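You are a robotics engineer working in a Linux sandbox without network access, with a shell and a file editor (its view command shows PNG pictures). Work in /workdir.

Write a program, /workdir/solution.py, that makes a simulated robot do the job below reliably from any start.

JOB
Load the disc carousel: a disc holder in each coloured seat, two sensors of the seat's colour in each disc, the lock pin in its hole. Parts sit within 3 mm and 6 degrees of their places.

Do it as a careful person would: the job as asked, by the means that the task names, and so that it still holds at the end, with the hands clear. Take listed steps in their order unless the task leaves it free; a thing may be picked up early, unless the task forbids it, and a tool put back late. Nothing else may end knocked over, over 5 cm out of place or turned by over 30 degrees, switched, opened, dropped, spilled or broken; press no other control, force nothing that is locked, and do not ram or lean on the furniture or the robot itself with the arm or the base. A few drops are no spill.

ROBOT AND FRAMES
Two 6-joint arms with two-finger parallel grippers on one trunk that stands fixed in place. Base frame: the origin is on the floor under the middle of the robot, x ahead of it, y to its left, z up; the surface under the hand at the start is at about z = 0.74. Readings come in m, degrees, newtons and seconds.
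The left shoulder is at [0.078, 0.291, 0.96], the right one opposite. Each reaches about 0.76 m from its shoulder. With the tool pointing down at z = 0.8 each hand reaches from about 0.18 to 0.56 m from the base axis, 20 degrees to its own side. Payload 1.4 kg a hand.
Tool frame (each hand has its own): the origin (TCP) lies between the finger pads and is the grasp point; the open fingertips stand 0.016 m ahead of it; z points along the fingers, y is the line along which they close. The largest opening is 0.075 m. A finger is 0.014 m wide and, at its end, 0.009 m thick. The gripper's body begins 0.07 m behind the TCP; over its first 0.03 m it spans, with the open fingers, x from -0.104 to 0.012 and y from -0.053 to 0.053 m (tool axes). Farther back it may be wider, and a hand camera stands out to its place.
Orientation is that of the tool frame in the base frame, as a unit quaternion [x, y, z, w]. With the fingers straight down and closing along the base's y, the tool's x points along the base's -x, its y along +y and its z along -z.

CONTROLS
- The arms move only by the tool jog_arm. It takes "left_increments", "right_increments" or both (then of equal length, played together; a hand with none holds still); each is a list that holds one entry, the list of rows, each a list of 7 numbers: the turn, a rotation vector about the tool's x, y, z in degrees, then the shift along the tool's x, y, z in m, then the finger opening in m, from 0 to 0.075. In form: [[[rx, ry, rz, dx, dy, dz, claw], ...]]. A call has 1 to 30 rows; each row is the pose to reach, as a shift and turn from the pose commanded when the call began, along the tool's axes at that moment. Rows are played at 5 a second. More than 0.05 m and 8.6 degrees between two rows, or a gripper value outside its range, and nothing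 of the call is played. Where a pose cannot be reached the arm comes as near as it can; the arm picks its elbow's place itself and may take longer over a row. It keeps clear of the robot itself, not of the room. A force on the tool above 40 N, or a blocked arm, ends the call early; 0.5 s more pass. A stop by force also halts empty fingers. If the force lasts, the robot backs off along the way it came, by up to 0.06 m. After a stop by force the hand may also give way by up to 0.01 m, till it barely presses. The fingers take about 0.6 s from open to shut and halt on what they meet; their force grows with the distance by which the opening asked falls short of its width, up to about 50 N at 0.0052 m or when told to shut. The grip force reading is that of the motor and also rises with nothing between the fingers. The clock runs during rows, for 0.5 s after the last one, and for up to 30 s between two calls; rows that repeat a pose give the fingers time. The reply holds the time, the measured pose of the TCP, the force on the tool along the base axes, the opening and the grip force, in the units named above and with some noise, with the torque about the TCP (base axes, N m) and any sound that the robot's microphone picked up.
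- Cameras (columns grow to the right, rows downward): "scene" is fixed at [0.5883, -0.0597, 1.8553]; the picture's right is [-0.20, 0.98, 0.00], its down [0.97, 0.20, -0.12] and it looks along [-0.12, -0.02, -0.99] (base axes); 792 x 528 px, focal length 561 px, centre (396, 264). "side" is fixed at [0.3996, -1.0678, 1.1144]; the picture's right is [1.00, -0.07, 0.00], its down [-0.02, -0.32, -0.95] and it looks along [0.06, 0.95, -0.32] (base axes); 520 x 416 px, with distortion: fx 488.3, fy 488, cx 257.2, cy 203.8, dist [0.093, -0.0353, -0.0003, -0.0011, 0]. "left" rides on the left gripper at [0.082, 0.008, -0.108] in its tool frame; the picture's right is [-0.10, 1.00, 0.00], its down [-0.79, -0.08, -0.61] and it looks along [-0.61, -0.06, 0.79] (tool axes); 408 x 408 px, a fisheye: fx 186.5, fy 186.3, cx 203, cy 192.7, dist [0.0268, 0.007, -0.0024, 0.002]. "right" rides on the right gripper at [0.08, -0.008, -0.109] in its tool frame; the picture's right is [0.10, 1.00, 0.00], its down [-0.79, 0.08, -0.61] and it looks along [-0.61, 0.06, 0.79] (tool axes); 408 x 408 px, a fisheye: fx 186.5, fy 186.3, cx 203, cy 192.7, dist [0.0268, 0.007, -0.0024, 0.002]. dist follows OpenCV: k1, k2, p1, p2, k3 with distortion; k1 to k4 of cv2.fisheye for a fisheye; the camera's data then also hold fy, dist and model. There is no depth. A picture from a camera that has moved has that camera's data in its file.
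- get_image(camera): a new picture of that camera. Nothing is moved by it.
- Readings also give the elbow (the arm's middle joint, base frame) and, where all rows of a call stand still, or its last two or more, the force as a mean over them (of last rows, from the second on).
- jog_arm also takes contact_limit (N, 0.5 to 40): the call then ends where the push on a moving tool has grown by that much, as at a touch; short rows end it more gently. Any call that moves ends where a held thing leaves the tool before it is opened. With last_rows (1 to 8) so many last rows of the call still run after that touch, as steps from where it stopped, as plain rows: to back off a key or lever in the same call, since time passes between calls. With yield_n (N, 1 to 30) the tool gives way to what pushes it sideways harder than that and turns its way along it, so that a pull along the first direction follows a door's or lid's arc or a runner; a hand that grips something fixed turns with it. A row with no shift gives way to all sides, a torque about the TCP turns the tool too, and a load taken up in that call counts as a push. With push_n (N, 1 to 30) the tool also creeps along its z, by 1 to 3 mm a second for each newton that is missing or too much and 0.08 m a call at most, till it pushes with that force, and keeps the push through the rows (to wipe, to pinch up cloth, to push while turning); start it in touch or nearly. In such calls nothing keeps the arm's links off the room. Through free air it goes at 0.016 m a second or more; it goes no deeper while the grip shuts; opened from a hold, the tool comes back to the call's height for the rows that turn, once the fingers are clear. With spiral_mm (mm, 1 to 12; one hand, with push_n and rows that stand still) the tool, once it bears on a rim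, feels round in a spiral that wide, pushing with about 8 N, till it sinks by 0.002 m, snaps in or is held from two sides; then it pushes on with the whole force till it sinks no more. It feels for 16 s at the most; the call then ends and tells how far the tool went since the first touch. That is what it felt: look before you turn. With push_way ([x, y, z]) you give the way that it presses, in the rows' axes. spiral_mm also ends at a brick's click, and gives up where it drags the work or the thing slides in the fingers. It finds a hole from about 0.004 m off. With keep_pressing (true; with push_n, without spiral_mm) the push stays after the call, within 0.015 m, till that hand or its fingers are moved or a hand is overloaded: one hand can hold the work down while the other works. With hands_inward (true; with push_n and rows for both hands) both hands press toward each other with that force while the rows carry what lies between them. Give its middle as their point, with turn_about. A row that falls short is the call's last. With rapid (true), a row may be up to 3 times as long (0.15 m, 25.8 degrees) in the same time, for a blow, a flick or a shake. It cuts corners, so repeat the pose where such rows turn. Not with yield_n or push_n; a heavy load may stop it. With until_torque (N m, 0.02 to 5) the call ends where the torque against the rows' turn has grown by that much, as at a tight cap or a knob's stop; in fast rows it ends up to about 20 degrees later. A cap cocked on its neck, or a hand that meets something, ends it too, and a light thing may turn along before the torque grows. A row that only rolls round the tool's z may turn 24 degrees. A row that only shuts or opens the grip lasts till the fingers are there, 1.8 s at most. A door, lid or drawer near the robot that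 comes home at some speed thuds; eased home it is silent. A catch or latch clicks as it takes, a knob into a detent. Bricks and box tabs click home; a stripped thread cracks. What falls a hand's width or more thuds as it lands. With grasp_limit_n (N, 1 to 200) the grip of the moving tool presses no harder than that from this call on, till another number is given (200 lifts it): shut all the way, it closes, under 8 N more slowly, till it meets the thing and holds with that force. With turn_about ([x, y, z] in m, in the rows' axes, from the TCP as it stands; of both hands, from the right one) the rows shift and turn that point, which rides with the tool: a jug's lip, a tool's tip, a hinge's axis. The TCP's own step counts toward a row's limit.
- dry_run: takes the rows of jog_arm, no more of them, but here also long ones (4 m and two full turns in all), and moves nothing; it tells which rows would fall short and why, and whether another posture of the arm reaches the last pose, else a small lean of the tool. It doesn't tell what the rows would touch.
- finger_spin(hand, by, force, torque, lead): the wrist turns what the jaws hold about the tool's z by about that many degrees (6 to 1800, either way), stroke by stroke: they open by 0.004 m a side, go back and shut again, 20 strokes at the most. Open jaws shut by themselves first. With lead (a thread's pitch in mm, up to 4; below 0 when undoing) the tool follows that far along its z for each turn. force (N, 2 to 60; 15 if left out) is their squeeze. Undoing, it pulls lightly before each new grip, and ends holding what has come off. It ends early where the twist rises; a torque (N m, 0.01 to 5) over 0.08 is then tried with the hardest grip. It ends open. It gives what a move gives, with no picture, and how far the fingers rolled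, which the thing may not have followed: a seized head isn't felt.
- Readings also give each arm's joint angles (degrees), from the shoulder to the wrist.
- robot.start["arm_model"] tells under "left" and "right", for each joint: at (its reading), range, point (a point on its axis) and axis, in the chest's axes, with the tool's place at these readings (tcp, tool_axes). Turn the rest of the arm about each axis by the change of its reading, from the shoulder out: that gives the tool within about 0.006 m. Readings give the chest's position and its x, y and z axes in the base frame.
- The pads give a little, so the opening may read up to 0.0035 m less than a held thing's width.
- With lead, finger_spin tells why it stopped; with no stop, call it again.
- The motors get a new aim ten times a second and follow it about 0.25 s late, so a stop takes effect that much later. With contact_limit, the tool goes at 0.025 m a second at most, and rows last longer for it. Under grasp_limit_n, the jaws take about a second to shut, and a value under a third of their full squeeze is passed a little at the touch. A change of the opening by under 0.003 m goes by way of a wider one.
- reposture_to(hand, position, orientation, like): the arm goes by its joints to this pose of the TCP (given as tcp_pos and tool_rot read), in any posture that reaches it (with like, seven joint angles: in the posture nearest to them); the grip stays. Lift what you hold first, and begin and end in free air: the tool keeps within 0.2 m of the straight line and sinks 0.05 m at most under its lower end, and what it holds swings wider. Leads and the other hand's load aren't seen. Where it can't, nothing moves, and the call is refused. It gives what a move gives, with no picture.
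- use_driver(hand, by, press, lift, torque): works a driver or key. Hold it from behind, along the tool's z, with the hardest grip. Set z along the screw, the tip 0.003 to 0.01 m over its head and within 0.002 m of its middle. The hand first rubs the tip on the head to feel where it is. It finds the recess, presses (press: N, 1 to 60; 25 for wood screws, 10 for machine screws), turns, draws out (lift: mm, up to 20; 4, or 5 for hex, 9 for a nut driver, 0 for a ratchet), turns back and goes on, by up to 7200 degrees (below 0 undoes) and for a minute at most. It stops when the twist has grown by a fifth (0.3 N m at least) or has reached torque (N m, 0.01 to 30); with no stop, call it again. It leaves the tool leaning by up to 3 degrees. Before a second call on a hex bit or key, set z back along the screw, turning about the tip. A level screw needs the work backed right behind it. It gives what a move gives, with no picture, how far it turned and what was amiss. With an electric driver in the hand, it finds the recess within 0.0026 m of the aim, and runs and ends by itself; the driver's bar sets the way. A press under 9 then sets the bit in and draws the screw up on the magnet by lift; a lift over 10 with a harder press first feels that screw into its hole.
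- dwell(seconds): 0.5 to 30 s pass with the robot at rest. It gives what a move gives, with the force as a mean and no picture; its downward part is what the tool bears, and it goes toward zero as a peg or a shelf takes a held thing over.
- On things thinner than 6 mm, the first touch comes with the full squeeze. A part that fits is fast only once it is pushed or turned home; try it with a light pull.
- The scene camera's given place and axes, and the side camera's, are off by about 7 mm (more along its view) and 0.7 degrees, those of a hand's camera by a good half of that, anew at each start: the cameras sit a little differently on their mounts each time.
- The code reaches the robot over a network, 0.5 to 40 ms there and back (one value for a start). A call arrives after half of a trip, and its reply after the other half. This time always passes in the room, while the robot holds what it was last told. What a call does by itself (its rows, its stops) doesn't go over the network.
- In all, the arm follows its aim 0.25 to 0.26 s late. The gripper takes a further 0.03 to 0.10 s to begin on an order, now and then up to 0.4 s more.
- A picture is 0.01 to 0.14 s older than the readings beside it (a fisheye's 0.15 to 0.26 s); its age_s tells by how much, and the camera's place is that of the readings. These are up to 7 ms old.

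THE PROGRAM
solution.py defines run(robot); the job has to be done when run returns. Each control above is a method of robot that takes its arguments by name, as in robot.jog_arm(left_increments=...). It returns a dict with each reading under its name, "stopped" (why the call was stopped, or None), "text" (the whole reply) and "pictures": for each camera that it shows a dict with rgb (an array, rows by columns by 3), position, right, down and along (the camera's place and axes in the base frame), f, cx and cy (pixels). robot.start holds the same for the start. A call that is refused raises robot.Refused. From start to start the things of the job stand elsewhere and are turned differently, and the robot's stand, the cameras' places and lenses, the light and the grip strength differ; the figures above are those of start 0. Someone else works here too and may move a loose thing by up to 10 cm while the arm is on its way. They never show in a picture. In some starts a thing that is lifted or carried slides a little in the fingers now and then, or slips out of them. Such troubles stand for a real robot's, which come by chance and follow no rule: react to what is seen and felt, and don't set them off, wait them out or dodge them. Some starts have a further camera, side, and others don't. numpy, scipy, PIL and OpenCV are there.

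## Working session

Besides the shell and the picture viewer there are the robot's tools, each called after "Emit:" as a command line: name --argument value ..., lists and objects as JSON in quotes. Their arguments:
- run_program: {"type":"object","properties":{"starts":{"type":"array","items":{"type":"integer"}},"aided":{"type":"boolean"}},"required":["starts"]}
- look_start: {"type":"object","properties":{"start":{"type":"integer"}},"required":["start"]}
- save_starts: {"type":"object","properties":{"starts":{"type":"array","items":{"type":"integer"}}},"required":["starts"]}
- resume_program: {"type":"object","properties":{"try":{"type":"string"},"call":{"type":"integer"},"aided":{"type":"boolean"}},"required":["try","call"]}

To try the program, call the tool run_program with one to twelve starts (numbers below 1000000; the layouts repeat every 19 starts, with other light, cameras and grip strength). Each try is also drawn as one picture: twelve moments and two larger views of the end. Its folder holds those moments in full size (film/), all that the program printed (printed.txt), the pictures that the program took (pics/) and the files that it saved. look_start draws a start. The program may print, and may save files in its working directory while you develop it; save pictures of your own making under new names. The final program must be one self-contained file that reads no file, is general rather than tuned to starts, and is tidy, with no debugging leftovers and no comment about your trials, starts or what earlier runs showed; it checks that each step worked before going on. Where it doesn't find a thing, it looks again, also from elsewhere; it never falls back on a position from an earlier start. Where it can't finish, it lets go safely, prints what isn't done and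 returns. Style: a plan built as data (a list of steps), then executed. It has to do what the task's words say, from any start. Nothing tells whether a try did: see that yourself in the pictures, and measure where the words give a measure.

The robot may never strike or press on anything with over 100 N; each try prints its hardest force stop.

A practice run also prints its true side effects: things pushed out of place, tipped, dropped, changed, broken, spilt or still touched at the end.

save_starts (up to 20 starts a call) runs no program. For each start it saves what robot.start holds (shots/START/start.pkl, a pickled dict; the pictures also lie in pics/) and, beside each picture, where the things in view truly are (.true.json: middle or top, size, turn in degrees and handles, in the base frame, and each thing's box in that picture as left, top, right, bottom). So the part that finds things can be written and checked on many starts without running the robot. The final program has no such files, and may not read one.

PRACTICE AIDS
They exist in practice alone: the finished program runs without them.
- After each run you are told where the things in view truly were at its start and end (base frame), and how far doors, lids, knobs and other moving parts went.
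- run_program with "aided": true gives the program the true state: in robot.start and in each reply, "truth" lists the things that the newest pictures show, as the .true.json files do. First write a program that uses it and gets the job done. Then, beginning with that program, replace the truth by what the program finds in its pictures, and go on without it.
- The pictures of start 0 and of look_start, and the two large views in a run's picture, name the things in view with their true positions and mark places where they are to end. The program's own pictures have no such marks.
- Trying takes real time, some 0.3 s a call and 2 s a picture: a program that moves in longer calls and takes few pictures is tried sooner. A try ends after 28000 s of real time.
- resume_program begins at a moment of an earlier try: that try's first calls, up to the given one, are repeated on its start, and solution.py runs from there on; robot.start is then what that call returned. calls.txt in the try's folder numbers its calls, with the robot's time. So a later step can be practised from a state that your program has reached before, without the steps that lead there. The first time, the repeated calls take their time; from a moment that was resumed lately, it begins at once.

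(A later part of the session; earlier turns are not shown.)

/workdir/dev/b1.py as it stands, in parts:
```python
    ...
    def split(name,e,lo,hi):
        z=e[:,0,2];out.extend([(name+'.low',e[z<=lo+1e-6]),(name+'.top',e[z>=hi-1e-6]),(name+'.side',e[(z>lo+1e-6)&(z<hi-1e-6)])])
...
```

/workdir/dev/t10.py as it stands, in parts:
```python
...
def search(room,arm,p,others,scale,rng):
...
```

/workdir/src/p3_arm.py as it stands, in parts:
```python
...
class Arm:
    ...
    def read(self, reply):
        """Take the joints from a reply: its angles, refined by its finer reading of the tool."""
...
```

```bash
cd /workdir; cat dev/wrap.py; cat dev/inject.py; cat dev/ed.py; cat dev/lib.py; ls runs | tail -20
```

```text
# ---- dev wrap
import pickle, time, traceback, sys
np.set_printoptions(precision=4,suppress=True,linewidth=200)
LOG=[];NOTES=[];TXT=[];JOB=[]
def say(*a): TXT.append(f"{len(LOG)-1:4d} "+' '.join(str(x) for x in a))
def mm(v): return '['+' '.join(f'{x*1000:.1f}' for x in v)+']'
def six(e): return mm(e[:3])+'['+' '.join(f'{x/DEG:.1f}' for x in e[3:])+']'
class Logged:
    def __init__(s,robot): s.r=robot;s.start=robot.start;s.Refused=robot.Refused
    def __getattr__(s,name):
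        def call(**kw):
            t=time.time();r=getattr(s.r,name)(**kw);LOG.append((name,kw,r,time.time()-t))
            odd={k:v for k,v in r.items() if v and not k.startswith(('left_','right_','chest','left joints','right joints')) and k not in('text','time_s','truth','pictures')}
            if odd: say('TEXT',odd)
            return r
        return call
def hook(cls,name):
    def deco(f):
        old=getattr(cls,name)
        setattr(cls,name,lambda s,*a,**k:f(old,s,*a,**k))
    return deco
@hook(Arm,'send')
def _(old,s,commands,**kw):
    q0,c0=s.joints,s.command
    try: return old(s,commands,**kw)
    finally: NOTES.append(('send',len(LOG),s.side,dict(q0=q0,c0=c0,cmds=np.array(commands),q=s.joints,slack=s.slack,tool=s.tool,opening=s.opening,width=s.width)))
@hook(Arm,'look')
def _(old,s,*a,**kw):
    before=s.trim@s.model.camera(s.joints,s.slack);t0=s.tool
    v=old(s,*a,**kw);v.index=len(LOG)
    NOTES.append(('look',len(LOG),s.side,dict(frame=v.frame,located=v.located,fit=tuple(v.fit),q=s.joints,slack=s.slack,width=s.width,mount=s.mount,state=s.model.state,before=before,hidden=np.packbits(v.hidden))))
    say('  look',s.side[0],v.located,v.fit.matched,round(v.fit.share,2),'tip moved',mm(moved(s.tool,PAD[None])[0]-moved(t0,PAD[None])[0]),'q',(s.joints/DEG).round(0).astype(int).tolist())
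    return v
@hook(Arm,'settle')
def _(old,s,goal,leeway,point=PAD,over=0.0,**kw):
    def m():
        a,b=s.slopes(goal,point);return a-a[2]*(b[1]/b[1,2]-np.eye(6)[2]) if over else a
    n=len(LOG);m0=m();r=old(s,goal,leeway,point,over,**kw)
    NOTES.append(('settle',len(LOG),s.side,dict(goal=goal,over=over,n=len(LOG)-n,ok=r,miss=m(),point=point)))
    say('  settle',r,len(LOG)-n,mm(m0[:3]),'->',six(m()));return r
@hook(Arm,'inch')
def _(old,s,steps,**kw):
    q=s.joints;r=old(s,steps,**kw);NOTES.append(('inch',len(LOG),s.side,dict(q0=q,q=s.joints,steps=steps,short=r,breakaway=s.breakaway,dip=bool(kw))));return r
@hook(Arm,'dip')
def _(old,s,drop,point=PAD):
    t=s.tool;old(s,drop,point);say('  dip',mm([drop]),'moved',mm(s.miss(t,point)),'F',LOG[-1][2][s.side+'_contact_force'])
@hook(Search,'missed')
def _(old,s,aim):
    old(s,aim);say('  MISSED',mm(aim),'next',mm(s.aim()))
@hook(Job,'sight')
def _(old,s,arm,holder=None):
    try: return old(s,arm,holder)
    finally: NOTES.append(('sight',len(LOG),arm.side,dict(colour=arm.held.colour,held=arm.held.frame,tool=arm.tool,holder=holder.frame if holder else None)))
@hook(Arm,'press')
def _(old,s,drop,shake=0.0):
    t=s.tool;p=s.held.frame[:3,3];old(s,drop,shake);say('  press',mm([drop,shake]),'moved',mm(s.miss(t,p)),'F',LOG[-1][2][s.side+'_contact_force'])
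@hook(Arm,'line')
def _(old,s,goal,*a,**kw):
    r=old(s,goal,*a,**kw);say('  line z',mm(goal[2:3,3]),'miss',mm(s.miss(goal)),'F',r[s.side+'_contact_force']);return r
@hook(Arm,'grip')
def _(old,s,*a,**kw):
    r=old(s,*a,**kw);say('  grip',mm([s.opening,s.width]),r[s.side+'_gripper_force']);return r
@hook(Job,'refit')
def _(old,s,view,part,*a,**kw):
    f0=part.frame;r=old(s,view,part,*a,**kw)
    NOTES.append(('refit',getattr(view,'index',0),part.colour,dict(before=f0,frame=part.frame,fit=tuple(r))))
    say('    refit',part.colour,f'{r.matched}/{r.seen}',six(steps_of(inverse(f0)@part.frame)),'at',mm(part.frame[:3,3]),round(yaw_of(part.frame)/DEG,1));return r
def pd(p): return f"{p.colour[:3]}{'' if p.upright else '_'}{mm(p.head)}{round(yaw_of(p.frame)/DEG) if p.upright else p.frame[2,:3].round(2).tolist()}/{p.match:.2f}"
@hook(Job,'take')
def _(old,s,leg):
    part,grasp=leg.part,leg.grasp;NOTES.append(('take',len(LOG),leg.arm.side,dict(colour=part.colour,frame=part.frame,grasp=grasp.frame,width=grasp.width,skew=leg.skew.turn,last=leg.last,carousel=leg.arm.model.carousel,parts=[(p.colour,p.frame) for p in s.loose],fitted={k:(p.colour,p.frame) for k,p in s.fitted.items()})))
    say(' TAKE',leg.arm.side,pd(part),'' if grasp.square else 'ROUGH','tilt',round(np.arcsin(-(part.frame@grasp.frame)[2,0])/DEG),'w',mm([grasp.width]),'pad',mm(moved(grasp.frame,PAD[None])[0]),'skew',(steps_of(leg.skew.turn)[4:]/DEG).round(),'cost',round(leg.cost,1),'last',leg.last);old(s,leg)
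    say('  held off',six(steps_of(grasp.frame@leg.arm.held.frame)))
@hook(Job,'drag')
def _(old,s,leg):
    part,grasp=leg.part,leg.grasp;NOTES.append(('take',len(LOG),leg.arm.side,dict(colour=part.colour,frame=part.frame,grasp=grasp.frame,width=grasp.width,skew=leg.skew.turn,last=leg.last,carousel=leg.arm.model.carousel,parts=[(p.colour,p.frame) for p in s.loose],fitted={k:(p.colour,p.frame) for k,p in s.fitted.items()})))
    say(' DRAG',leg.arm.side,pd(part),'by',mm((leg.goal-part.frame)[:3,3]),'tilt',round(np.arcsin(-(part.frame@grasp.frame)[2,0])/DEG),'cost',round(leg.cost,1));old(s,leg)
@hook(Job,'strays')
def _(old,s,*a):
    for p in old(s,*a):
        if p.match>0.15: say('  stray',pd(p))
        yield p
@hook(Job,'insert')
def _(old,s,arm,goal,depth,holder):
    NOTES.append(('put',len(LOG),arm.side,dict(goal=holder.frame@goal if holder else goal,depth=depth,held=arm.held.frame)));say(' PUT',mm((holder.frame@goal if holder else goal)[:3,3]));return old(s,arm,goal,depth,holder)
@hook(Job,'set_down')
def _(old,s,leg,place):
    NOTES.append(('put',len(LOG),leg.arm.side,dict(goal=place,depth=0,held=leg.arm.held.frame)));say(' DOWN',pd(Part(leg.part.colour,place)),'tilt',round(np.arcsin(-(place@leg.grasp.frame)[2,0])/DEG));return old(s,leg,place)
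@hook(Job,'sits')
def _(old,s,view,p,place):
    ok=old(s,view,p,place);NOTES.append(('sits',len(LOG),'',dict(frame=p.frame,place=place,ok=ok,colour=p.colour)))
    say('  sits' if ok else '  NOT SITS',p.colour,'off',six(steps_of(inverse(place)@nearest_twin(p.kind,p.frame,place))));return ok
@hook(Job,'attempt')
def _(old,s,action,*a):
    def act(*a):
        try: action(*a)
        except (Trouble,s.robot.Refused) as t: say('TROUBLE',t);raise
        except Exception: say('TROUBLE BUG',traceback.format_exc());print(traceback.format_exc(limit=-3));raise
    return old(s,act,*a)
@hook(Job,'hunt')
def _(old,s,place,colours,step=None):
    n=len(s.loose);i=len(LOG);old(s,place,colours,step);say(' HUNT',mm(place),colours,'found',[pd(p) for p in s.loose[n:]])
    NOTES.append(('hunt',len(LOG),'',dict(first=i,place=place,colours=colours,parts=[(p.colour,p.frame) for p in s.loose[:n]],fitted={k:(p.colour,p.frame) for k,p in s.fitted.items()},found=[(p.colour,p.frame) for p in s.loose[n:]])))
@hook(Job,'recognise')
def _(old,s,views,step):
    ok=old(s,views,step);say(' RECOGNISE',step.name,ok,six(LASTFIT[0].steps),LASTFIT[0].matched,LASTFIT[0].seen);return ok
LASTFIT=[];_fp=fit_part
def fit_part(*a,**k):
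    r=_fp(*a,**k);LASTFIT[:]=[r[1]];return r
_rise=rise
def rise(view,disc):
    r=_rise(view,disc);say('  rise',mm([r]));return r
@hook(Job,'fit')
def _(old,s,step):
    if step.name in s.fitted: return
    JOB[:]=[s];say('STEP',step.name,'loose',[(p.colour[:3],round(float(p.match),2)) for p in s.loose] if step is STEPS[0] else len(s.loose));old(s,step)
    if step.name not in s.fitted: say('GAVE UP',[pd(p) for p in s.loose])
def finish():
    pics={}
    for i,l in enumerate(LOG):
        for c,p in l[2].get('pictures',{}).items() if i else ():
            p['rgb']=cv2.imencode('.png',p['rgb'])[1]
            if c!='scene': pics[i]=p.pop('rgb')
    keys=list(pics)
    for k in range(0,len(keys),100): pickle.dump({i:pics[i] for i in keys[k:k+100]},open(f'pics{k//100}.pkl','wb'))
    pickle.dump((LOG,NOTES),open('log.pkl','wb'));open('log.txt','w').write('\n'.join(TXT)+'\n')
_run=run
def run(robot):
    LOG.append(('start',{},robot.start,0));t=time.time()
    try: _run(Logged(robot))
    except Exception: print(traceback.format_exc(limit=-4))
    finally:
        finish()
        print('real',round(time.time()-t),'in calls',round(sum(l[3] for l in LOG)),'calls',len(LOG))


INJECT=[]
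_get=Logged.__getattr__
def _inj(s,name):
    call=_get(s,name)
    if name!='jog_arm': return call
    def jog(**kw):
        (key,(rows,)),=kw.items()
        if not INJECT or not key.startswith(INJECT[0].side) or len(rows)<6: return call(**kw)
        k=min(int(INJECT[1]*len(rows)),len(rows)-1);arm=INJECT[0];INJECT.clear()
        rows=[r if i<k else r[:6]+[min(arm.width+0.008,0.075)] for i,r in enumerate(rows[:k+3])]
        say('INJECT row',k);call(**{key:[rows]})
        return dict(call(**{key:[[[0]*7]*4]}),stopped='injected slip')
    return jog
Logged.__getattr__=_inj
def sub(f,a,b,n=1):
    f='/workdir/'+(f if '/' in f else [x for x in __import__('glob').glob('src/'+f+'*.py',root_dir='/workdir')][0])
    s=open(f).read();assert s.count(a)>=1,('missing',a);assert n!=1 or s.count(a)==1,('many',a);open(f,'w').write(s.replace(a,b))
def between(f,a,b,new):
    f='/workdir/'+(f if '/' in f else [x for x in __import__('glob').glob('src/'+f+'*.py',root_dir='/workdir')][0])
    s=open(f).read();i=s.index(a);j=s.index(b,i) if b else len(s);open(f,'w').write(s[:i]+new+s[j:])
import glob,pickle,json,time,sys
for f in sorted(glob.glob('/workdir/src/p[0-9]*.py')): exec(compile(open(f).read(),f,'exec'))
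np.set_printoptions(precision=4,suppress=True,linewidth=200)
def sv(n,im): cv2.imwrite('/workdir/tmp/'+n,np.ascontiguousarray(im[...,::-1]) if im.ndim==3 else im)
def truth(s):
    names={}
    for c in ('scene','side','left','right'):
        for t in json.load(open(f'/workdir/shots/{s}/pics/000_{c}.true.json'))['things']: names[(t['name'],tuple(t['centre']))]=t
    return [tpart(t) for t in names.values()]
def tpart(t):
    n=t['name'];col='black' if 'disc' in n else 'orange' if 'pin' in n else n.split('-')[0]
    F=standing(*t['centre'][:2],t['centre'][2]-t['size'][2]/2,t['yaw']*DEG)
    return Part(col,F)
def big(view,s=3): return cv2.resize(view.lens['rgb'],None,fx=s,fy=s,interpolation=cv2.INTER_CUBIC)
def dots(im,uv,s=3,col=(255,0,255)):
    for u in (uv+.5)*s-.5:
        if np.abs(u).max()<5000: cv2.circle(im,(int(round(u[0]*16)),int(round(u[1]*16))),12,col,-1,cv2.LINE_AA,4)
    return im
def drawpart(im,view,p,s=3,col=(255,0,255),seated=False):
    e=part_edges(p.colour,(inverse(p.frame)@view.frame)[:3,3],seated)
    return dots(im,view.project(moved(p.frame,e[:,0])),s,col)
def loadrun(run):
    if not run.startswith('runs'): run=glob.glob('/workdir/runs/'+run.replace('_','_start'))[0]
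    LOG,NOTES=pickle.load(open(run+'/log.pkl','rb'))
    V={}
    for f in glob.glob(run+'/pics*.pkl'):
        for i,b in pickle.load(open(f,'rb')).items(): LOG[i][2]['pictures'][LOG[i][1]['camera']]['rgb']=b
    for k,i,sd,d in NOTES:
        if k=='look':
            pic=dict(LOG[i-1][2]['pictures'][sd]);pic['rgb']=cv2.imdecode(pic['rgb'],1)
            v=View(pic,d['frame']);v.hidden=np.unpackbits(d['hidden']).reshape(v.hidden.shape);v.note=d;v.side=sd;v.refits=[];v.truth=LOG[i-1][2].get('truth');V[i-1]=v
        if k=='refit' and i-1 in V: V[i-1].refits.append((sd,d))
    return LOG,NOTES,V
def crop(v,s=4,half=60,rings=True,centre=None):
    im=big(v,s);raw=im.copy()
    if rings: dots(im,v.project(seat_edges(v.frame[:3,3])[:,0]),s,(0,255,255))
    for col,d in v.refits: drawpart(im,v,Part(col,d['frame']),s)
    for c in cv2.findContours(cv2.resize(v.hidden,None,fx=s,fy=s,interpolation=cv2.INTER_NEAREST),cv2.RETR_LIST,cv2.CHAIN_APPROX_NONE)[0]: cv2.polylines(im,[c],True,(0,255,0),1)
    c=v.pixels(moved(inverse(v.note['mount']),np.array([[0,0,0.025]])))[0] if centre is None else np.array(centre)
    x,y=(np.clip(c,half,408-half)*s).astype(int)
    return [a[y-half*s:y+half*s,x-half*s:x+half*s] for a in (raw,im)]
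031_start43
032_start25
032_start27
032_start31
032_start35
032_start37
032_start38
032_start39
032_start45
032_start47
032_start49
032_start51
032_start52
033_start35
034_start23
034_start35
035_start23
035_start35
036_start35
037_start35
```

```bash
cd /workdir; cat src/p4_plan.py
```

```text
# ---------------------------------------------------------------- choosing grasps and ways

HEADINGS = np.arange(24) * 15 * DEG
TILTS = np.array([-40, -32, -24, -16, -8, 0, 8, 16, 22, 28, 33, 37, 41, 45, 50]) * DEG
HOVER, SPARE, DETOUR, ROUGH_COST, DRAG_COST = 35 * MM, 7 * MM, 2.0, 2.0, 7.0
STEEP = -np.cos(56 * DEG)
SEATED_TOP = PLATE_TOP + DISC_HEIGHT

# The tool's frame in the part's, the part's width there, and how little the grasp is liked.
Grasp = namedtuple("Grasp", "frame width cost square")
# How far the fingers may be rolled and turned on a sensor, which they square up as they shut.
Skew = namedtuple("Skew", "turn widening cost")
SKEWS = [Skew(pose(turn(Z, yaw * DEG) @ turn(Y, roll * DEG)), (abs(roll) / 8 + abs(yaw) / 4) * MM,
              3 * bool(roll or yaw) + (abs(roll) + abs(yaw)) / 12)
         for yaw in (0, -16, 16) for roll in (0, -12, 12, -24, 24)]
# One carry: who takes which part, how, and to which frame; the last one ends in the part's place.
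Leg = namedtuple("Leg", "arm part grasp skew goal last cost")


def pad_at(height, tilt):
    """Where the pads are when the tips of tilted fingers are as low as for upright pads at some height."""
    tip, edge = FINGER_ROOM[0, 0] - PAD[2], FINGER_ROOM[0, 1]
    return (height - tip + tip * np.cos(tilt) + edge * abs(np.sin(tilt))) * Z


def square_holds(kind, heading, tilt):
    """Where the pads may take a standing part squarely from a heading: point, width there, and cost."""
    across, (thin, wide), centre = abs(np.sin(heading)), 2 * kind.head.half, pad_at(kind.grip_height, tilt)
    if kind is PIN_KIND:
        return [(centre, wide, 0.0)]
    if kind is DISC_KIND:
        short = wide / 2 - DISC.flat if across > 0.999 else 0
        return [(centre - short / 2 * X + up * MM * Z, wide - short, up) for up in (0, 3) if short or across < 0.72]
    if across > 0.999:
        return [(centre + MM * (along * Y + up * Z), thin, (abs(along) + up) / 6) for along in (-7, 0, 7) for up in (0, 7)]
    return [(centre + 6 * MM * Z, wide, 1.0)] if across < 0.001 else []


def rough_holds(kind, heading, tilt):
    """Holds askew or off the middle, which only do for carrying a hemmed-in part to a free spot."""
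    (ahead, aside, _), holds = turn(Z, heading).T, []
    alongs, ups = ((-9, 0, 9), (0, 3)) if kind is DISC_KIND else ((-5, 0, 5), (-4, 7 * (kind is SENSOR_KIND)))
    for up in ups:
        span = (kind.bulk if up < 0 else kind.head).points @ aside[:2]
        centre = pad_at(kind.grip_height + up * MM, tilt) + (span.max() + span.min()) / 2 * aside
        centre -= 6 * MM * np.sin(tilt) * ahead * (kind is DISC_KIND)
        holds += [(centre + along * MM * ahead, np.round(np.ptp(span), 3), ROUGH_COST + 2 * (along / alongs[-1]) ** 2)
                  for along in alongs]
    return holds


def standing_grasps(holds, headings):
    return {kind: [Grasp(pose(axes, point - axes @ PAD), width, cost + (tilt / (28 * DEG)) ** 2, holds is square_holds)
                   for heading in headings for tilt, axes in zip(TILTS, pointing(heading, TILTS))
                   for point, width, cost in holds(kind, heading, tilt)] for kind in KINDS}


def stray_grasps(kind):
    """Grasps from all round for a part that doesn't stand, those from above its head first."""
    tilts, grasps = np.arange(36) * 10 * DEG, []
    for heading in HEADINGS[::6 if kind is SENSOR_KIND else 3]:
        across = turn(Z, heading) @ Y
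        span = kind.head.points @ across[:2]
        centre = head_of(kind) + 2 * MM * Z + (span.max() + span.min()) / 2 * across
        grasps += [(axes, centre, np.round(np.ptp(span), 3), 0) for axes in pointing(heading, tilts)]
    for side in (-90 * DEG, 90 * DEG):
        grasps += [(axes, kind.height / 2 * Z, kind.height, 1) for axes in turn(X, side) @ pointing(0, tilts)]
    grasps = [Grasp(pose(axes, centre - axes @ (PAD + back * MM * Z)), width, cost + (back / 8) ** 2, True)
              for axes, centre, width, cost in grasps for back in (0, 4, 8, 12)]
    return sorted(grasps, key=lambda grasp: grasp.frame[2, 2])


GRASPS, ROUGH_GRASPS = standing_grasps(square_holds, HEADINGS), standing_grasps(rough_holds, np.arange(48) * 7.5 * DEG)
STRAY_GRASPS = {kind: stray_grasps(kind) for kind in KINDS}


def touches(part):
    """Ways to set a corner of the shut fingertips on top of a part, best into a slot."""
    top, tips = np.r_[part.solid.mean(0)[:2], part.top], finger_points(FINGER_ROOM[:1], 0).reshape(-1, 3)
    points = [(top, 2)] + [(top + 0.65 * part.kind.head.half.max() * way, 3) for way in turn(Z, HEADINGS[::3]) @ X]
    if part.kind is DISC_KIND and part.upright:
        points += [(moved(part.frame @ slot, np.array([[0, along * MM, SLOT_DEPTH - 2 * MM]]))[0], abs(along) / 10)
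                   for slot in SLOTS.values() for along in (-6, 0, 6)]
    return [Grasp(inverse(part.frame) @ pose(axes, point - axes @ tips[(tips @ axes[2]).argmin()]),
                  0.0, cost + (tilt / (28 * DEG)) ** 2, False)
            for tilt in np.array([-32, -24, -16, 16, 28, 40]) * DEG for roll in (-15 * DEG, 15 * DEG)
            for axes in pointing(HEADINGS, tilt) @ turn(X, roll) for point, cost in points]


def skewed(grasp, skew):
    """A grasp as it is before the fingers shut."""
    pad = pose(position=moved(grasp.frame, PAD[None])[0])
    allowed = grasp.width < 15 * MM or not skew.cost
    return Grasp(pad @ skew.turn @ inverse(pad) @ grasp.frame, grasp.width + skew.widening,
                 grasp.cost + skew.cost if allowed else np.inf, grasp.square)


def twins(kind, frame):
    """The frames in which a part looks the same as in the given one."""
    yaws = {DISC_KIND: HEADINGS[:1], SENSOR_KIND: HEADINGS[::12], PIN_KIND: HEADINGS}[kind]
    return frame @ pose(turn(Z, yaws))


def nearest_twin(kind, frame, other):
    frames = twins(kind, frame)
    return frames[(frames[:, :3, :3] * other[:3, :3]).sum((1, 2)).argmax()]


def narrowness(gaps):
    """The cost of the hand's gaps from things."""
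    return np.where(gaps > -2 * MM, shortfall(gaps, 12 * MM, 7 * MM) + shortfall(gaps, 5 * MM, 1.8 * MM), np.inf)


def frames_of(grasps):
    return np.array([grasp.frame for grasp in grasps])


def attitudes_for(part):
    """How a part may be set down on its way: standing if it stands, and else on one of its sides."""
    sides = HEADINGS[::3 if part.kind is DISC_KIND else 6]
    return [np.eye(3)] if part.upright else turn(Y, 90 * DEG) @ turn(Z, sides)


def poor_sight(part, eyes):
    """The cost of seeing a part at a flat angle, or only past the carousel's edge."""
    rays = unit(eyes - part.head)
    passing = part.head + rays / np.maximum(rays[:, 2:], 0.05) * max(SEATED_TOP - part.head[2], 0)
    return shortfall(rays[:, 2], 0.6, 0.3) + 1.5 * (PLATE.gap(passing) < 0) * (part.head[2] < PLATE_TOP)


class Planner:
    """Chooses arm, grasp and way for a part, clear of everything else."""

    def __init__(self, arms, backdrop):
        self.arms, self.backdrop, self.failures = arms, backdrop, []

    def card(self, y):
        """The x at which the instruction card stands, for some y."""
        return np.interp(y, *self.backdrop, left=9, right=9)

    def gaps(self, arm, tools, opening, parts):
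        """How far the hand stays from table and card, from things, and from the trunk, at some tool frames."""
        opening, obstacles = min(opening, WIDEST), STATION + [part.obstacle for part in parts]
        points = moved(tools, hand_points(opening, arm.mount))
        x, y, z = np.moveaxis(points, -1, 0)
        card = 0.87 * (self.card(y) - x + np.minimum(z, 0.3) / 1.8)
        return np.array([np.minimum(z + 6 * MM, card).min(1),
                         np.minimum(least_gaps(points, obstacles), finger_gaps(tools, opening, obstacles)),
                         arm.chain.trunk_gaps(arm.reach(tools)[0]) - 5 * MM])

    def clearance(self, arm, tool, opening, parts):
        return self.gaps(arm, tool[None], opening, parts).min()

    def costs(self, arm, frames, grasps, parts, exactness=1.0):
        """For each frame of a part and each grasp: the cost of the arm being there.

        A nearly straight arm is unsteady, which matters the more, the more exact it has to be.
        """
        tools = frames[:, None] @ frames_of(grasps)
        joints, margins = arm.reach(tools)
        margins = np.minimum(margins, arm.reach(lifted(tools, exactness * 12 * MM))[1])
        widths = np.array([grasp.width for grasp in grasps])
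        costs = (shortfall(margins, 10 * DEG, 7 * DEG) + shortfall(joints[..., 2], 42 * DEG, 8 * DEG)
                 + exactness * shortfall(joints[..., 2], 58 * DEG, 30 * DEG))
        costs[(margins < 2 * DEG) | (tools[..., 2, 2] > STEEP)] = np.inf
        for failed in [tool for other, tool in self.failures if other is arm]:
            near = np.linalg.norm((tools - failed)[..., :2, 3], axis=-1) < 30 * MM
            costs += 5 * near * np.exp(-np.linalg.norm((tools - failed)[..., :3, :3], axis=(-2, -1)) / 0.5)
        sight, trunk = np.linspace(arm.mount[:3, 3], PAD, 14)[:9], Obstacle(TRUNK, arm.base, TRUNK_TOP - TABLE_HEIGHT)
        for width in set(widths):
            chosen = np.isfinite(costs) & (widths == width)
            if chosen.any():
                gaps = self.gaps(arm, tools[chosen], width + SPARE, parts)
                blindness = shortfall(least_gaps(moved(tools[chosen], sight), [trunk]), 14 * MM, 7 * MM)
                costs[chosen] += narrowness(gaps).sum(0) + np.minimum(blindness, 10)
        return costs

    def take_costs(self, part, grasps, others):
        """For each arm and grasp: the cost of picking a part up."""
        tools = part.frame @ frames_of(grasps)
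        costs = np.array([self.costs(arm, part.frame[None], grasps, others)[0]
                          + poor_sight(part, (tools @ arm.mount)[:, :3, 3]) for arm in self.arms])
        return costs + [grasp.cost for grasp in grasps]

    def takes(self, part, others):
        """Grasps for a part, the square ones first; for each arm and grasp the least cost, and the skew for that."""
        grasps, rough = (GRASPS if part.upright else STRAY_GRASPS)[part.kind], ROUGH_GRASPS[part.kind]
        costs = [self.take_costs(part, grasps, others)]
        if part.kind is SENSOR_KIND and part.upright and costs[0].min() > SKEWS[1].cost:
            costs += [self.take_costs(part, [skewed(grasp, skew) for grasp in grasps], others) for skew in SKEWS[1:]]
        costs, skews = np.min(costs, 0), np.argmin(costs, 0)
        if part.upright and costs.min() > ROUGH_COST + DETOUR:
            grasps, costs = grasps + rough, np.c_[costs, self.take_costs(part, rough, others)]
        return grasps, costs, np.pad(skews, ((0, 0), (0, len(grasps) - skews.shape[1])))

    def room(self, points, obstacles):
        """How far points of the table are from some obstacles, from the card and from the near edge."""
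        gaps = [section.gap(moved(inverse(frame), points)) for section, frame, _ in obstacles]
        return np.min([*gaps, self.card(points[:, 1]) - points[:, 0], points[:, 0] - NEAR_EDGE], 0)

    def spots(self, arms, kind, attitude, others):
        """Frames at free places on the table, by place and yaw, in which a part may be set down."""
        grid = box_points((-120, -300, 0), (240, 300, 0), (25, 41, 1))
        gaps = self.room(grid, STATION + [other.obstacle for other in others])
        gaps -= (kind.bulk if attitude[2, 2] > 0.5 else kind.fallen).half.max()
        stretch = np.array([np.linalg.norm((grid - arm.shoulder)[:, :2], axis=1) for arm in arms])
        merit = np.minimum(gaps, 45 * MM) * 3 - np.maximum(np.abs(stretch - 0.36).max(0), 0.06)
        merit[gaps < 10 * MM] = -np.inf
        spots = []
        while len(spots) < 6 and np.isfinite(merit.max()):
            spots.append(grid[merit.argmax()])
            merit[np.linalg.norm(grid - spots[-1], axis=1) < 40 * MM] = -np.inf
        return pose(turn(Z, HEADINGS), np.reshape(spots, (-1, 1, 3))) @ resting(kind, attitude)

    def parkings(self, leg, parts):
        """Frames in which a held part may be set down again, the best first, and last where it was."""
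        spots = np.concatenate([self.spots([leg.arm], leg.part.kind, attitude, parts) for attitude in attitudes_for(leg.part)])
        costs = np.array([self.costs(leg.arm, frames, [leg.grasp], parts)[:, 0] for frames in spots])
        return [spots[k, costs[k].argmin()] for k in np.argsort(costs.min(1))[:3] if costs[k].min() < np.inf] + [leg.part.frame]

    def legs(self, part, goal, parts, detour=DETOUR, later=()):
        """Ways to carry a part on: to its goal, or else to a spot from which that is easier.

        For a part that doesn't stand, the goal is to stand on the table.
        The later parts will be on the carousel by the time a part is fetched from its spot.
        """
        kind, others = part.kind, [other for other in parts if other is not part]
        grasps, takes, skews = self.takes(part, others)
        finals = [grasp for grasp in grasps if grasp.square and grasp.frame[2, 2] < STEEP]
        goals = [twins(kind, goal) if part.upright else np.concatenate(self.spots([arm], kind, np.eye(3), others)[:3])
                 for arm in self.arms]
        puts = np.array([self.costs(arm, frames, finals, others, 3.0 if part.upright else 1.0)
                         for arm, frames in zip(self.arms, goals)])
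        direct = takes[:, None, :len(finals)] + puts
        a, g, k = np.unravel_index(direct.argmin(), direct.shape)
        legs = [Leg(self.arms[a], part, grasps[k], SKEWS[skews[a, k]], goals[a][g], part.upright, direct.min())]
        onward = puts.min(1) + [grasp.cost for grasp in finals]
        bounds = takes.min(1)[:, None] + onward.min(1) + detour
        for (a, b), attitude in product(sorted(np.ndindex(2, 2), key=lambda pair: bounds[pair]), attitudes_for(part)):
            if bounds[a, b] >= min(leg.cost for leg in legs):
                break
            tools = resting(kind, attitude) @ frames_of(grasps)
            lowest = moved(tools, hand_points(SPARE, self.arms[a].mount))[..., 2].min(1)
            low = np.where(tools[:, 2, 2] < STEEP, narrowness(lowest + 6 * MM), np.inf)
            firsts, seconds = np.argsort(takes[a] + low)[:16], np.argsort(onward[b] + low[:len(finals)])[:16]
            for frames in self.spots([self.arms[a], self.arms[b]], kind, attitude, others):
                down = self.costs(self.arms[a], frames, [grasps[k] for k in firsts], others)
                up = self.costs(self.arms[b], frames, [grasps[k] for k in seconds], others + list(later))
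                total = takes[a, firsts] + down + (up + onward[b, seconds]).min(1)[:, None] + detour
                y, k = np.unravel_index(total.argmin(), total.shape)
                legs.append(Leg(self.arms[a], part, grasps[firsts[k]], SKEWS[skews[a, firsts[k]]],
                                frames[y], False, total.min()))
        return [leg for leg in legs if np.isfinite(leg.cost)]

    def drags(self, part, parts, detour):
        """Ways to draw a part over the table, also from under the plate, to where it is easier to take."""
        others, grasps, legs = [other for other in parts if other is not part], touches(part), []
        starts, size = self.take_costs(part, grasps, others), part.obstacle.section.half.max()
        tall = part.top > PLATE_BOTTOM
        for heading, length in product(HEADINGS, (50 * MM, 85 * MM)):
            path = pose(position=np.linspace(0, length, 6)[:, None] * (turn(Z, heading) @ X))
            gaps = self.room((path @ part.obstacle.frame)[:, :3, 3], (STATION if tall else FURNITURE) + [other.obstacle for other in others]) - size
            if gaps.min() > min(gaps[0] - MM, 5 * MM) and gaps[-1] > 10 * MM:
                end = Part(part.colour, path[-1] @ part.frame)
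                after = self.takes(Part(part.colour, path[-2] @ part.frame), others)[1].min() + detour + DRAG_COST * (1 + 3 * tall)
                for arm, costs in zip(self.arms, starts):
                    best = np.argsort(costs)[:24]
                    way = self.costs(arm, path @ part.frame, [grasps[k] for k in best], others)
                    costs = costs[best] + way.max(0) - np.minimum(way[0], 99) + after + 10 * length
                    legs.append(Leg(arm, part, grasps[best[costs.argmin()]], SKEWS[0], end.frame, False, costs.min()))
        return [leg for leg in legs if np.isfinite(leg.cost)]
```

```bash
cd /workdir; cat src/p1_shapes.py; grep -n "notes" src/*.py; grep -h "line z" runs/032_*/log.txt | head -5
```

```text
"""Load the disc carousel: five disc holders, two sensors in each, then the lock pin.

All work is done in the carousel's frame: origin on the table under its axle, x towards
the purple seat, z up. Lengths are in metres. The motors' readings are some degrees off,
so each arm is calibrated on the coloured seats, and every grasp and every insertion is
aimed with the hand's camera.
"""
from collections import Counter, namedtuple
from dataclasses import dataclass
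from itertools import product

import cv2
import numpy as np
from scipy import ndimage
from scipy.spatial.transform import Rotation

MM = 0.001
DEG = np.pi / 180
X, Y, Z = np.eye(3)


class Trouble(Exception):
    """A step did not work."""


# ---------------------------------------------------------------- poses

def turn(axis, angle):
    """Rotation matrices about one unit axis."""
    x, y, z = axis
    cross = np.array([[0, -z, y], [z, 0, -x], [-y, x, 0]])
    angle = np.asarray(angle, float)[..., None, None]
    return np.eye(3) + np.sin(angle) * cross + (1 - np.cos(angle)) * (cross @ cross)


def pose(rotation=np.eye(3), position=(0, 0, 0)):
    position = np.asarray(position, float)
    frames = np.zeros(np.broadcast_shapes(rotation.shape[:-2], position.shape[:-1]) + (4, 4))
    frames[..., :3, :3], frames[..., :3, 3], frames[..., 3, 3] = rotation, position, 1
    return frames


def inverse(frame):
    return np.linalg.inv(frame)


def moved(frame, points):
    """The points of a frame, in its parent frame."""
    return points @ np.swapaxes(frame[..., :3, :3], -1, -2) + frame[..., None, :3, 3]


def lifted(frame, height):
    return pose(position=height * Z) @ frame


def backed(tool, distance):
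    """A tool frame drawn back as nearly upward as the fingers can slide along what is between them."""
    return pose(position=distance * unit(Z - tool[2, 1] * tool[:3, 1])) @ tool


def standing(x, y, z=0.0, yaw=0.0):
    return pose(turn(Z, yaw), (x, y, z))


def yaw_of(frame):
    return np.arctan2(frame[1, 0], frame[0, 0])


def levelled(frame, like):
    """A frame with the height and the attitude of another one."""
    return pose(turn(Z, yaw_of(frame @ inverse(like))) @ like[:3, :3], (*frame[:2, 3], like[2, 3]))


def nudge(steps):
    """The frames of (shift, rotation vector) six-vectors."""
    steps = np.asarray(steps, float)
    rotation = Rotation.from_rotvec(steps[..., 3:].reshape(-1, 3)).as_matrix()
    return pose(rotation.reshape(steps.shape[:-1] + (3, 3)), steps[..., :3])


def steps_of(frames):
    """The inverse of nudge."""
    vectors = Rotation.from_matrix(frames[..., :3, :3].reshape(-1, 3, 3)).as_rotvec()
    return np.concatenate([frames[..., :3, 3], vectors.reshape(frames.shape[:-2] + (3,))], -1)


def pointing(heading, tilt):
    """Tool axes with the fingers down, tilted towards a heading; they close across it."""
    return turn(Z, heading) @ turn(Y, -np.asarray(tilt)) @ np.diag([-1.0, 1.0, -1.0])


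def unit(vectors):
    return vectors / (np.linalg.norm(vectors, axis=-1, keepdims=True) + 1e-12)


def shortfall(value, enough, scale):
    return (np.maximum(enough - value, 0) / scale) ** 2


# ---------------------------------------------------------------- shapes

class Section:
    """A convex cross-section: a box with round corners, cut off at x = flat (all in mm)."""

    def __init__(self, half_x, half_y, corner=0.0, flat=np.inf):
        self.half, self.corner, self.flat = np.array([half_x, half_y]) * MM, corner * MM, flat * MM
        angles = (np.arange(144) + 0.5) * 2.5 * DEG
        points = 1.5 * self.half * np.c_[np.cos(angles), np.sin(angles)]
        for _ in range(2):
            slopes = [self.gap(points + step) - self.gap(points - step) for step in np.eye(2) * 1e-5]
            self.normals = unit(np.stack(slopes, -1))
            for _ in range(30):
                points = points * (1 - self.gap(points) / self.half.max() / 1.5)[:, None]
        self.points = points

    def gap(self, points):
        """The distance of points from the section; below zero inside it."""
        beyond = np.abs(points[..., :2]) - self.half + self.corner
        u, v = beyond[..., 0], beyond[..., 1]
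        box = np.hypot(np.maximum(u, 0), np.maximum(v, 0)) + np.minimum(np.maximum(u, v), 0)
        return np.maximum(box - self.corner, points[..., 0] - self.flat)

    def prism(self, low, high):
        return np.vstack([np.c_[self.points[::4], np.full(36, z)] for z in (low, high)])


def circle(radius, flat=np.inf):
    return Section(radius, radius, radius, flat)


TABLE_HEIGHT = 0.74
PLATE, PLATE_BOTTOM, PLATE_TOP = circle(136.5), 34 * MM, 46 * MM
RING, RING_TOP = circle(37.3), 52 * MM
SEAT, SEAT_DEPTH = circle(29.65, flat=26.35), RING_TOP - PLATE_TOP
SEATS = {colour: standing(0, 0, PLATE_TOP, 72 * DEG * index) @ standing(92 * MM, 0)
         for index, colour in enumerate(("purple", "red", "yellow", "green", "blue"))}
DISC, DISC_HEIGHT = circle(29, flat=25.3), 20 * MM
MARK, MARK_PLACE = Section(1.63, 11.1), standing(24.07 * MM, 0, 20.3 * MM)
SLOT, SLOT_DEPTH = Section(6.25, 14.75, 4.75), 9 * MM
SLOTS = {"inner": standing(-13 * MM, 0, DISC_HEIGHT - SLOT_DEPTH),
         "outer": standing(13 * MM, 0, DISC_HEIGHT - SLOT_DEPTH)}
HUB = circle(33)
LOCK_RING, LOCK_HOLE, LOCK_DEPTH = circle(12.1), circle(8), 24 * MM
LOCK = standing(-116 * MM, 0, PLATE_TOP - LOCK_DEPTH)

# A kind of part: its bulk; its head, which is told by colour; the stem under that; where it is gripped.
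Kind = namedtuple("Kind", "name bulk height head head_low head_top stem grip_height fallen")
DISC_KIND = Kind("disc holder", DISC, DISC_HEIGHT, DISC, 1.5 * MM, DISC_HEIGHT, None, 18 * MM, circle(31))
SENSOR_KIND = Kind("sensor", Section(5.5, 14, 3), 36 * MM, Section(5.3, 12.55, 3.5), 21.3 * MM, 36.7 * MM,
                   Section(5.4, 13, 3), 26 * MM, circle(23))
PIN_KIND = Kind("lock pin", circle(11.5), 46 * MM, circle(11.1), 24 * MM, 43.5 * MM, circle(4.5), 39 * MM, circle(25))
KINDS = (DISC_KIND, SENSOR_KIND, PIN_KIND)


def head_of(kind):
    return (kind.head_low + kind.head_top) / 2 * Z


def resting(kind, attitude):
    """The frame of a part that rests on the table, turned somehow, with its middle over the origin."""
    lowest = (kind.bulk.prism(0, kind.height) @ attitude[2]).min()
    return pose(attitude, (*(-kind.height / 2 * attitude[:2, 2]), -lowest))


# The parts by colour: kind, number, paint, and hue and saturation against the table's colour.
Sort = namedtuple("Sort", "kind count paint hue saturation")
SORTS = {"black": Sort(DISC_KIND, 5, None, None, None),
         "green": Sort(SENSOR_KIND, 2, (55, 150, 75), 125, 0.55),
         "blue": Sort(SENSOR_KIND, 2, (55, 105, 205), -138, 0.55),
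         "purple": Sort(SENSOR_KIND, 2, (150, 70, 180), -59, 0.40),
         "red": Sort(SENSOR_KIND, 2, (210, 55, 55), 3, 0.95),
         "yellow": Sort(SENSOR_KIND, 2, (235, 180, 45), 36, 0.80),
         "orange": Sort(PIN_KIND, 1, (230, 80, 35), 11, 1.2)}


def similar(colour, other):
    """Whether two colours may be taken for each other."""
    return "black" in (colour, other) or abs(SORTS[colour].hue - SORTS[other].hue) < 20


# Upright prisms that the hands keep clear of: the carousel's foot, racks and bin, and its plate above the table.
Obstacle = namedtuple("Obstacle", "section frame top")
FURNITURE = [Obstacle(Section(136, 80), standing(0, 0), 12 * MM),
             Obstacle(Section(20, 111), standing(-3 * MM, -292 * MM), 13 * MM),
             Obstacle(Section(20, 111), standing(-95 * MM, -292 * MM), 13 * MM),
             Obstacle(Section(24, 24), standing(91 * MM, -235 * MM), 31 * MM),
             Obstacle(Section(120, 95), standing(395 * MM, 390 * MM), 130 * MM)]
STATION = [*FURNITURE, Obstacle(PLATE, standing(0, 0), PLATE_TOP), *[Obstacle(RING, seat, RING_TOP) for seat in SEATS.values()]]
NEAR_EDGE = -0.19


def least_gaps(points, obstacles):
    """The least distance of each set of points from some obstacles, up to 2 cm."""
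    least, low, high = np.full(len(points), 0.02), points.min(1), points.max(1)
    for section, frame, top in obstacles:
        beyond = np.maximum(low - frame[:3, 3], frame[:3, 3] - high)[:, :2].max(1)
        near = (beyond < np.linalg.norm(section.half) + 0.02) & (low[:, 2] < top + 0.02)
        if near.any():
            aside, above = section.gap(moved(inverse(frame), points[near])), points[near, :, 2] - top
            gaps = np.where((aside > 0) & (above > 0), np.hypot(aside, above), np.maximum(aside, above))
            least[near] = np.minimum(least[near], gaps.min(1))
    return least


# A finger's outline along the tool's z: z, near edge, far edge, thickness.
FINGER = MM * np.array([[17, 6.1, -6.2, 2.4], [8, 6.5, -14.2, 3.7], [0, 6.4, -20.3, 5.1],
                        [-10, 6.4, -26.5, 7.0], [-20, 7.1, -32.8, 10.3], [-32, 6.9, -40.7, 15.4],
                        [-44, 7.3, -49.9, 20.1], [-50, 12, -90, 23], [-70, 12, -90, 23]])
# The room that a finger needs, as boxes that reach back from their z.
FINGER_ROOM = MM * np.array([[19.5, 7, -7, 9], [14, 7, -15, 9], [7.5, 7, -31, 9.4], [-4.5, 7, -50, 18],
                             [-18, 7, -72, 18], [-27, 7, -90, 24], [-38, 7, -98, 31]])
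PAD = 10 * MM * Z
WIDEST = 75 * MM


def finger_points(shape, opening):
    """The corners of both fingers, by finger and section."""
    z, near, far, thickness = shape.T
    finger = np.stack([np.c_[x, opening / 2 + y, z] for x in (near, far) for y in (0 * thickness, thickness)], 1)
    return np.stack([finger, finger * (1, -1, 1)])


def finger_gaps(tools, opening, obstacles):
    """For each of some tool frames: about how far the fingers stay from the obstacles' top edges, up to 2 cm."""
    rims = np.vstack([moved(frame, np.c_[section.points, np.full(len(section.points), top - frame[2, 3])])
                      for section, frame, top in obstacles])
    near = (rims > tools[:, :3, 3].min(0) - 0.12) & (rims < tools[:, :3, 3].max(0) + 0.12)
    x, y, z = np.moveaxis(moved(inverse(tools), rims[near.all(1)]), -1, 0)
    y = np.abs(y) - opening / 2
    close = (y > -0.02) & (y < 0.05) & (x < 0.03) & (z < 0.04 + np.minimum(x / 2, 0))
    x, y, z, least = x[close], y[close], z[close], np.full(len(tools), 0.02)
    gaps = [np.max([x - near, far - x, -y, y - thickness, z - tip], 0) for tip, near, far, thickness in FINGER_ROOM]
    np.minimum.at(least, close.nonzero()[0], np.min(gaps, 0))
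    return least


def box_points(low, high, counts):
    axes = [np.linspace(*span) for span in zip(low, high, counts)]
    return MM * np.stack(np.meshgrid(*axes), -1).reshape(-1, 3)


BODY = box_points((-104, -53, -70), (12, 53, -100), (7, 7, 2))
CAMERA_BOX = box_points((-13, -13, -26), (13, 13, 1), (3, 3, 2))


def hand_points(opening, mount):
    return np.vstack([finger_points(FINGER_ROOM, opening).reshape(-1, 3), BODY, moved(mount, CAMERA_BOX)])


# The robot keeps balls on either side of each hand (x, y, z, radius) off its upper arm and its shoulder plate.
HAND_BALLS = MM * np.array([[x, side * y, z, radius] for side in (1, -1) for x, y, z, radius in (
    (9, 49, 16, 19), (-5, 42, -10, 38), (1, 55, -45, 32), (-83, 45, -59, 44),
    (-34, 26, -46, 61), (-33, 0, -137, 77), (81, 4, -126, 38))])
TRUNK_CENTRE, TRUNK_HALF, ARM_RADIUS = np.array([0, 0, 0.8235]), np.array([0.14, 0.42, 0.0235]), 28 * MM
# That plate as the cameras see it, and its front in tiles, with a margin.
TRUNK, TRUNK_TOP = Section(163, 437), 0.859
TRUNK_TILES = [box_points((x - 40, y, 859), (x, y + 25, 859), (2, 2, 1)) for x in (92, 132, 172) for y in range(-450, 450, 25)]


@dataclass(eq=False)
class Part:
    colour: str
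    frame: np.ndarray
    error: float = np.inf
    match: float = 0.0
    view: object = None

    @property
    def kind(self):
        return SORTS[self.colour].kind

    @property
    def upright(self):
        return bool(self.frame[2, 2] > 0.94)

    @property
    def on_table(self):
        return self.solid[:, 2].min() < 3 * MM

    @property
    def solid(self):
        return moved(self.frame, self.kind.bulk.prism(0, self.kind.height))

    @property
    def top(self):
        return self.solid[:, 2].max()

    @property
    def obstacle(self):
        if self.upright:
            return Obstacle(self.kind.bulk, self.frame, self.top)
        return Obstacle(self.kind.fallen, pose(position=self.solid.mean(0)), self.top)

    @property
    def head(self):
        return moved(self.frame, head_of(self.kind)[None])[0]

    @property
    def merit(self):
        return self.match ** 2 / self.error

    def distance(self, other):
        return np.linalg.norm((self.head - other.head)[:2])

    def may_be(self, other):
        """Whether this sighting may be of a part that is known already."""
        doubt = 2 * self.error * (self.colour == other.colour)
        return self.distance(other) < self.kind.bulk.half.min() + other.kind.bulk.half.min() + doubt


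src/p2_vision.py:461:        part.notes = (np.mean(matches), share, detail(sights, part), clues(frame), gap)
  64   line z [45.2] miss [0.8 0.3 2.1] F [-0.6, 0.1, 1.6]
  68   line z [32.3] miss [-0.3 1.0 2.9] F [1.1, 0.7, 1.0]
  75   line z [66.9] miss [-0.8 -3.4 -6.6] F [-1.8, -1.2, -2.2]
  81   line z [90.6] miss [-0.4 0.8 -0.7] F [1.0, 0.5, 1.5]
  92   line z [112.7] miss [-1.9 -1.4 -2.8] F [-2.1, -1.0, -1.9]
```

```bash
cd /workdir; cat > dev/lz.py <<'E'
import glob,re,numpy as np
rows=[]
for f in sorted(glob.glob('runs/0[23][0-9]_*/log.txt')):
    L=open(f).read().split('\n')
    for i,l in enumerate(L):
        if 'held off' in l:
            j=i+1;last=None
            while j<len(L) and 'line z' in L[j]: last=L[j];j+=1
            if last:
                m=re.search(r'miss \[(\S+) (\S+) (\S+)\]',last);rows.append((float(m[3]),f[5:17],last, j-i-1))
rows.sort();z=np.array([r[0] for r in rows]);print(len(z),np.percentile(z,[0.1,1,5,50,95]))
for r in rows[:22]: print(r)
E
python3 dev/lz.py
```

```text
783 [-32.9962 -11.754   -7.28    -2.7      0.1   ]
(-33.7, '029_start36/', ' 593   line z [70.0] miss [-0.7 -1.9 -33.7] F [3.1, 2.5, -18.7]', 3)
(-32.8, '029_start34/', ' 606   line z [103.4] miss [-1.1 -1.1 -32.8] F [-7.5, -3.2, -21.1]', 1)
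(-31.6, '029_start48/', ' 613   line z [83.1] miss [-0.1 0.7 -31.6] F [-2.9, 3.5, -14.0]', 3)
(-23.6, '032_start27/', ' 604   line z [94.7] miss [-1.3 -1.0 -23.6] F [-8.1, -5.1, -11.7]', 3)
(-14.5, '030_start9/l', ' 374   line z [80.4] miss [-3.3 -1.4 -14.5] F [9.1, 4.8, -1.3]', 1)
(-12.6, '032_start47/', ' 428   line z [78.2] miss [-6.4 1.1 -12.6] F [0.4, -0.5, -2.1]', 1)
(-12.1, '029_start28/', ' 431   line z [76.5] miss [-2.8 0.8 -12.1] F [5.1, -0.8, -3.0]', 1)
(-12.0, '032_start47/', ' 738   line z [79.4] miss [-5.5 -1.8 -12.0] F [-8.0, -4.3, -1.2]', 1)
(-11.7, '032_start51/', ' 222   line z [63.5] miss [-4.8 2.3 -11.7] F [-1.0, 0.7, -2.9]', 1)
(-11.2, '031_start40/', ' 222   line z [64.4] miss [-4.5 2.8 -11.2] F [0.1, 0.4, -2.7]', 1)
(-10.1, '030_start9/l', ' 275   line z [72.8] miss [-3.3 0.3 -10.1] F [0.2, 0.2, -2.7]', 1)
(-10.0, '030_start0/l', ' 461   line z [64.1] miss [-4.5 1.8 -10.0] F [0.4, 0.0, -3.1]', 1)
(-9.6, '023_start12/', ' 254   line z [64.4] miss [-4.3 1.6 -9.6] F [0.3, 0.1, -2.9]', 1)
(-9.5, '032_start47/', ' 205   line z [63.5] miss [-5.3 2.4 -9.5] F [-0.4, 0.7, -3.1]', 1)
(-9.3, '029_start28/', ' 641   line z [76.7] miss [-3.3 -0.7 -9.3] F [0.2, 0.5, -2.1]', 1)
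(-9.3, '032_start31/', ' 291   line z [66.5] miss [-1.4 -3.7 -9.3] F [0.8, 0.8, -2.6]', 1)
(-9.1, '031_start38/', ' 239   line z [61.4] miss [-4.9 2.9 -9.1] F [0.0, -0.7, -2.7]', 1)
(-8.9, '032_start38/', ' 742   line z [83.4] miss [-4.4 0.3 -8.9] F [-1.5, -0.7, -3.8]', 1)
(-8.7, '031_start38/', '  75   line z [67.3] miss [-1.6 -3.3 -8.7] F [-0.5, -0.2, -1.8]', 1)
(-8.7, '032_start31/', ' 129   line z [63.7] miss [-4.9 0.1 -8.7] F [-0.3, 1.1, -3.3]', 1)
(-8.6, '032_start38/', ' 234   line z [64.4] miss [-3.9 2.4 -8.6] F [-6.1, 2.3, -2.0]', 1)
(-8.5, '032_start35/', ' 247   line z [66.2] miss [-0.9 -4.1 -8.5] F [0.6, 1.6, -2.8]', 1)
```

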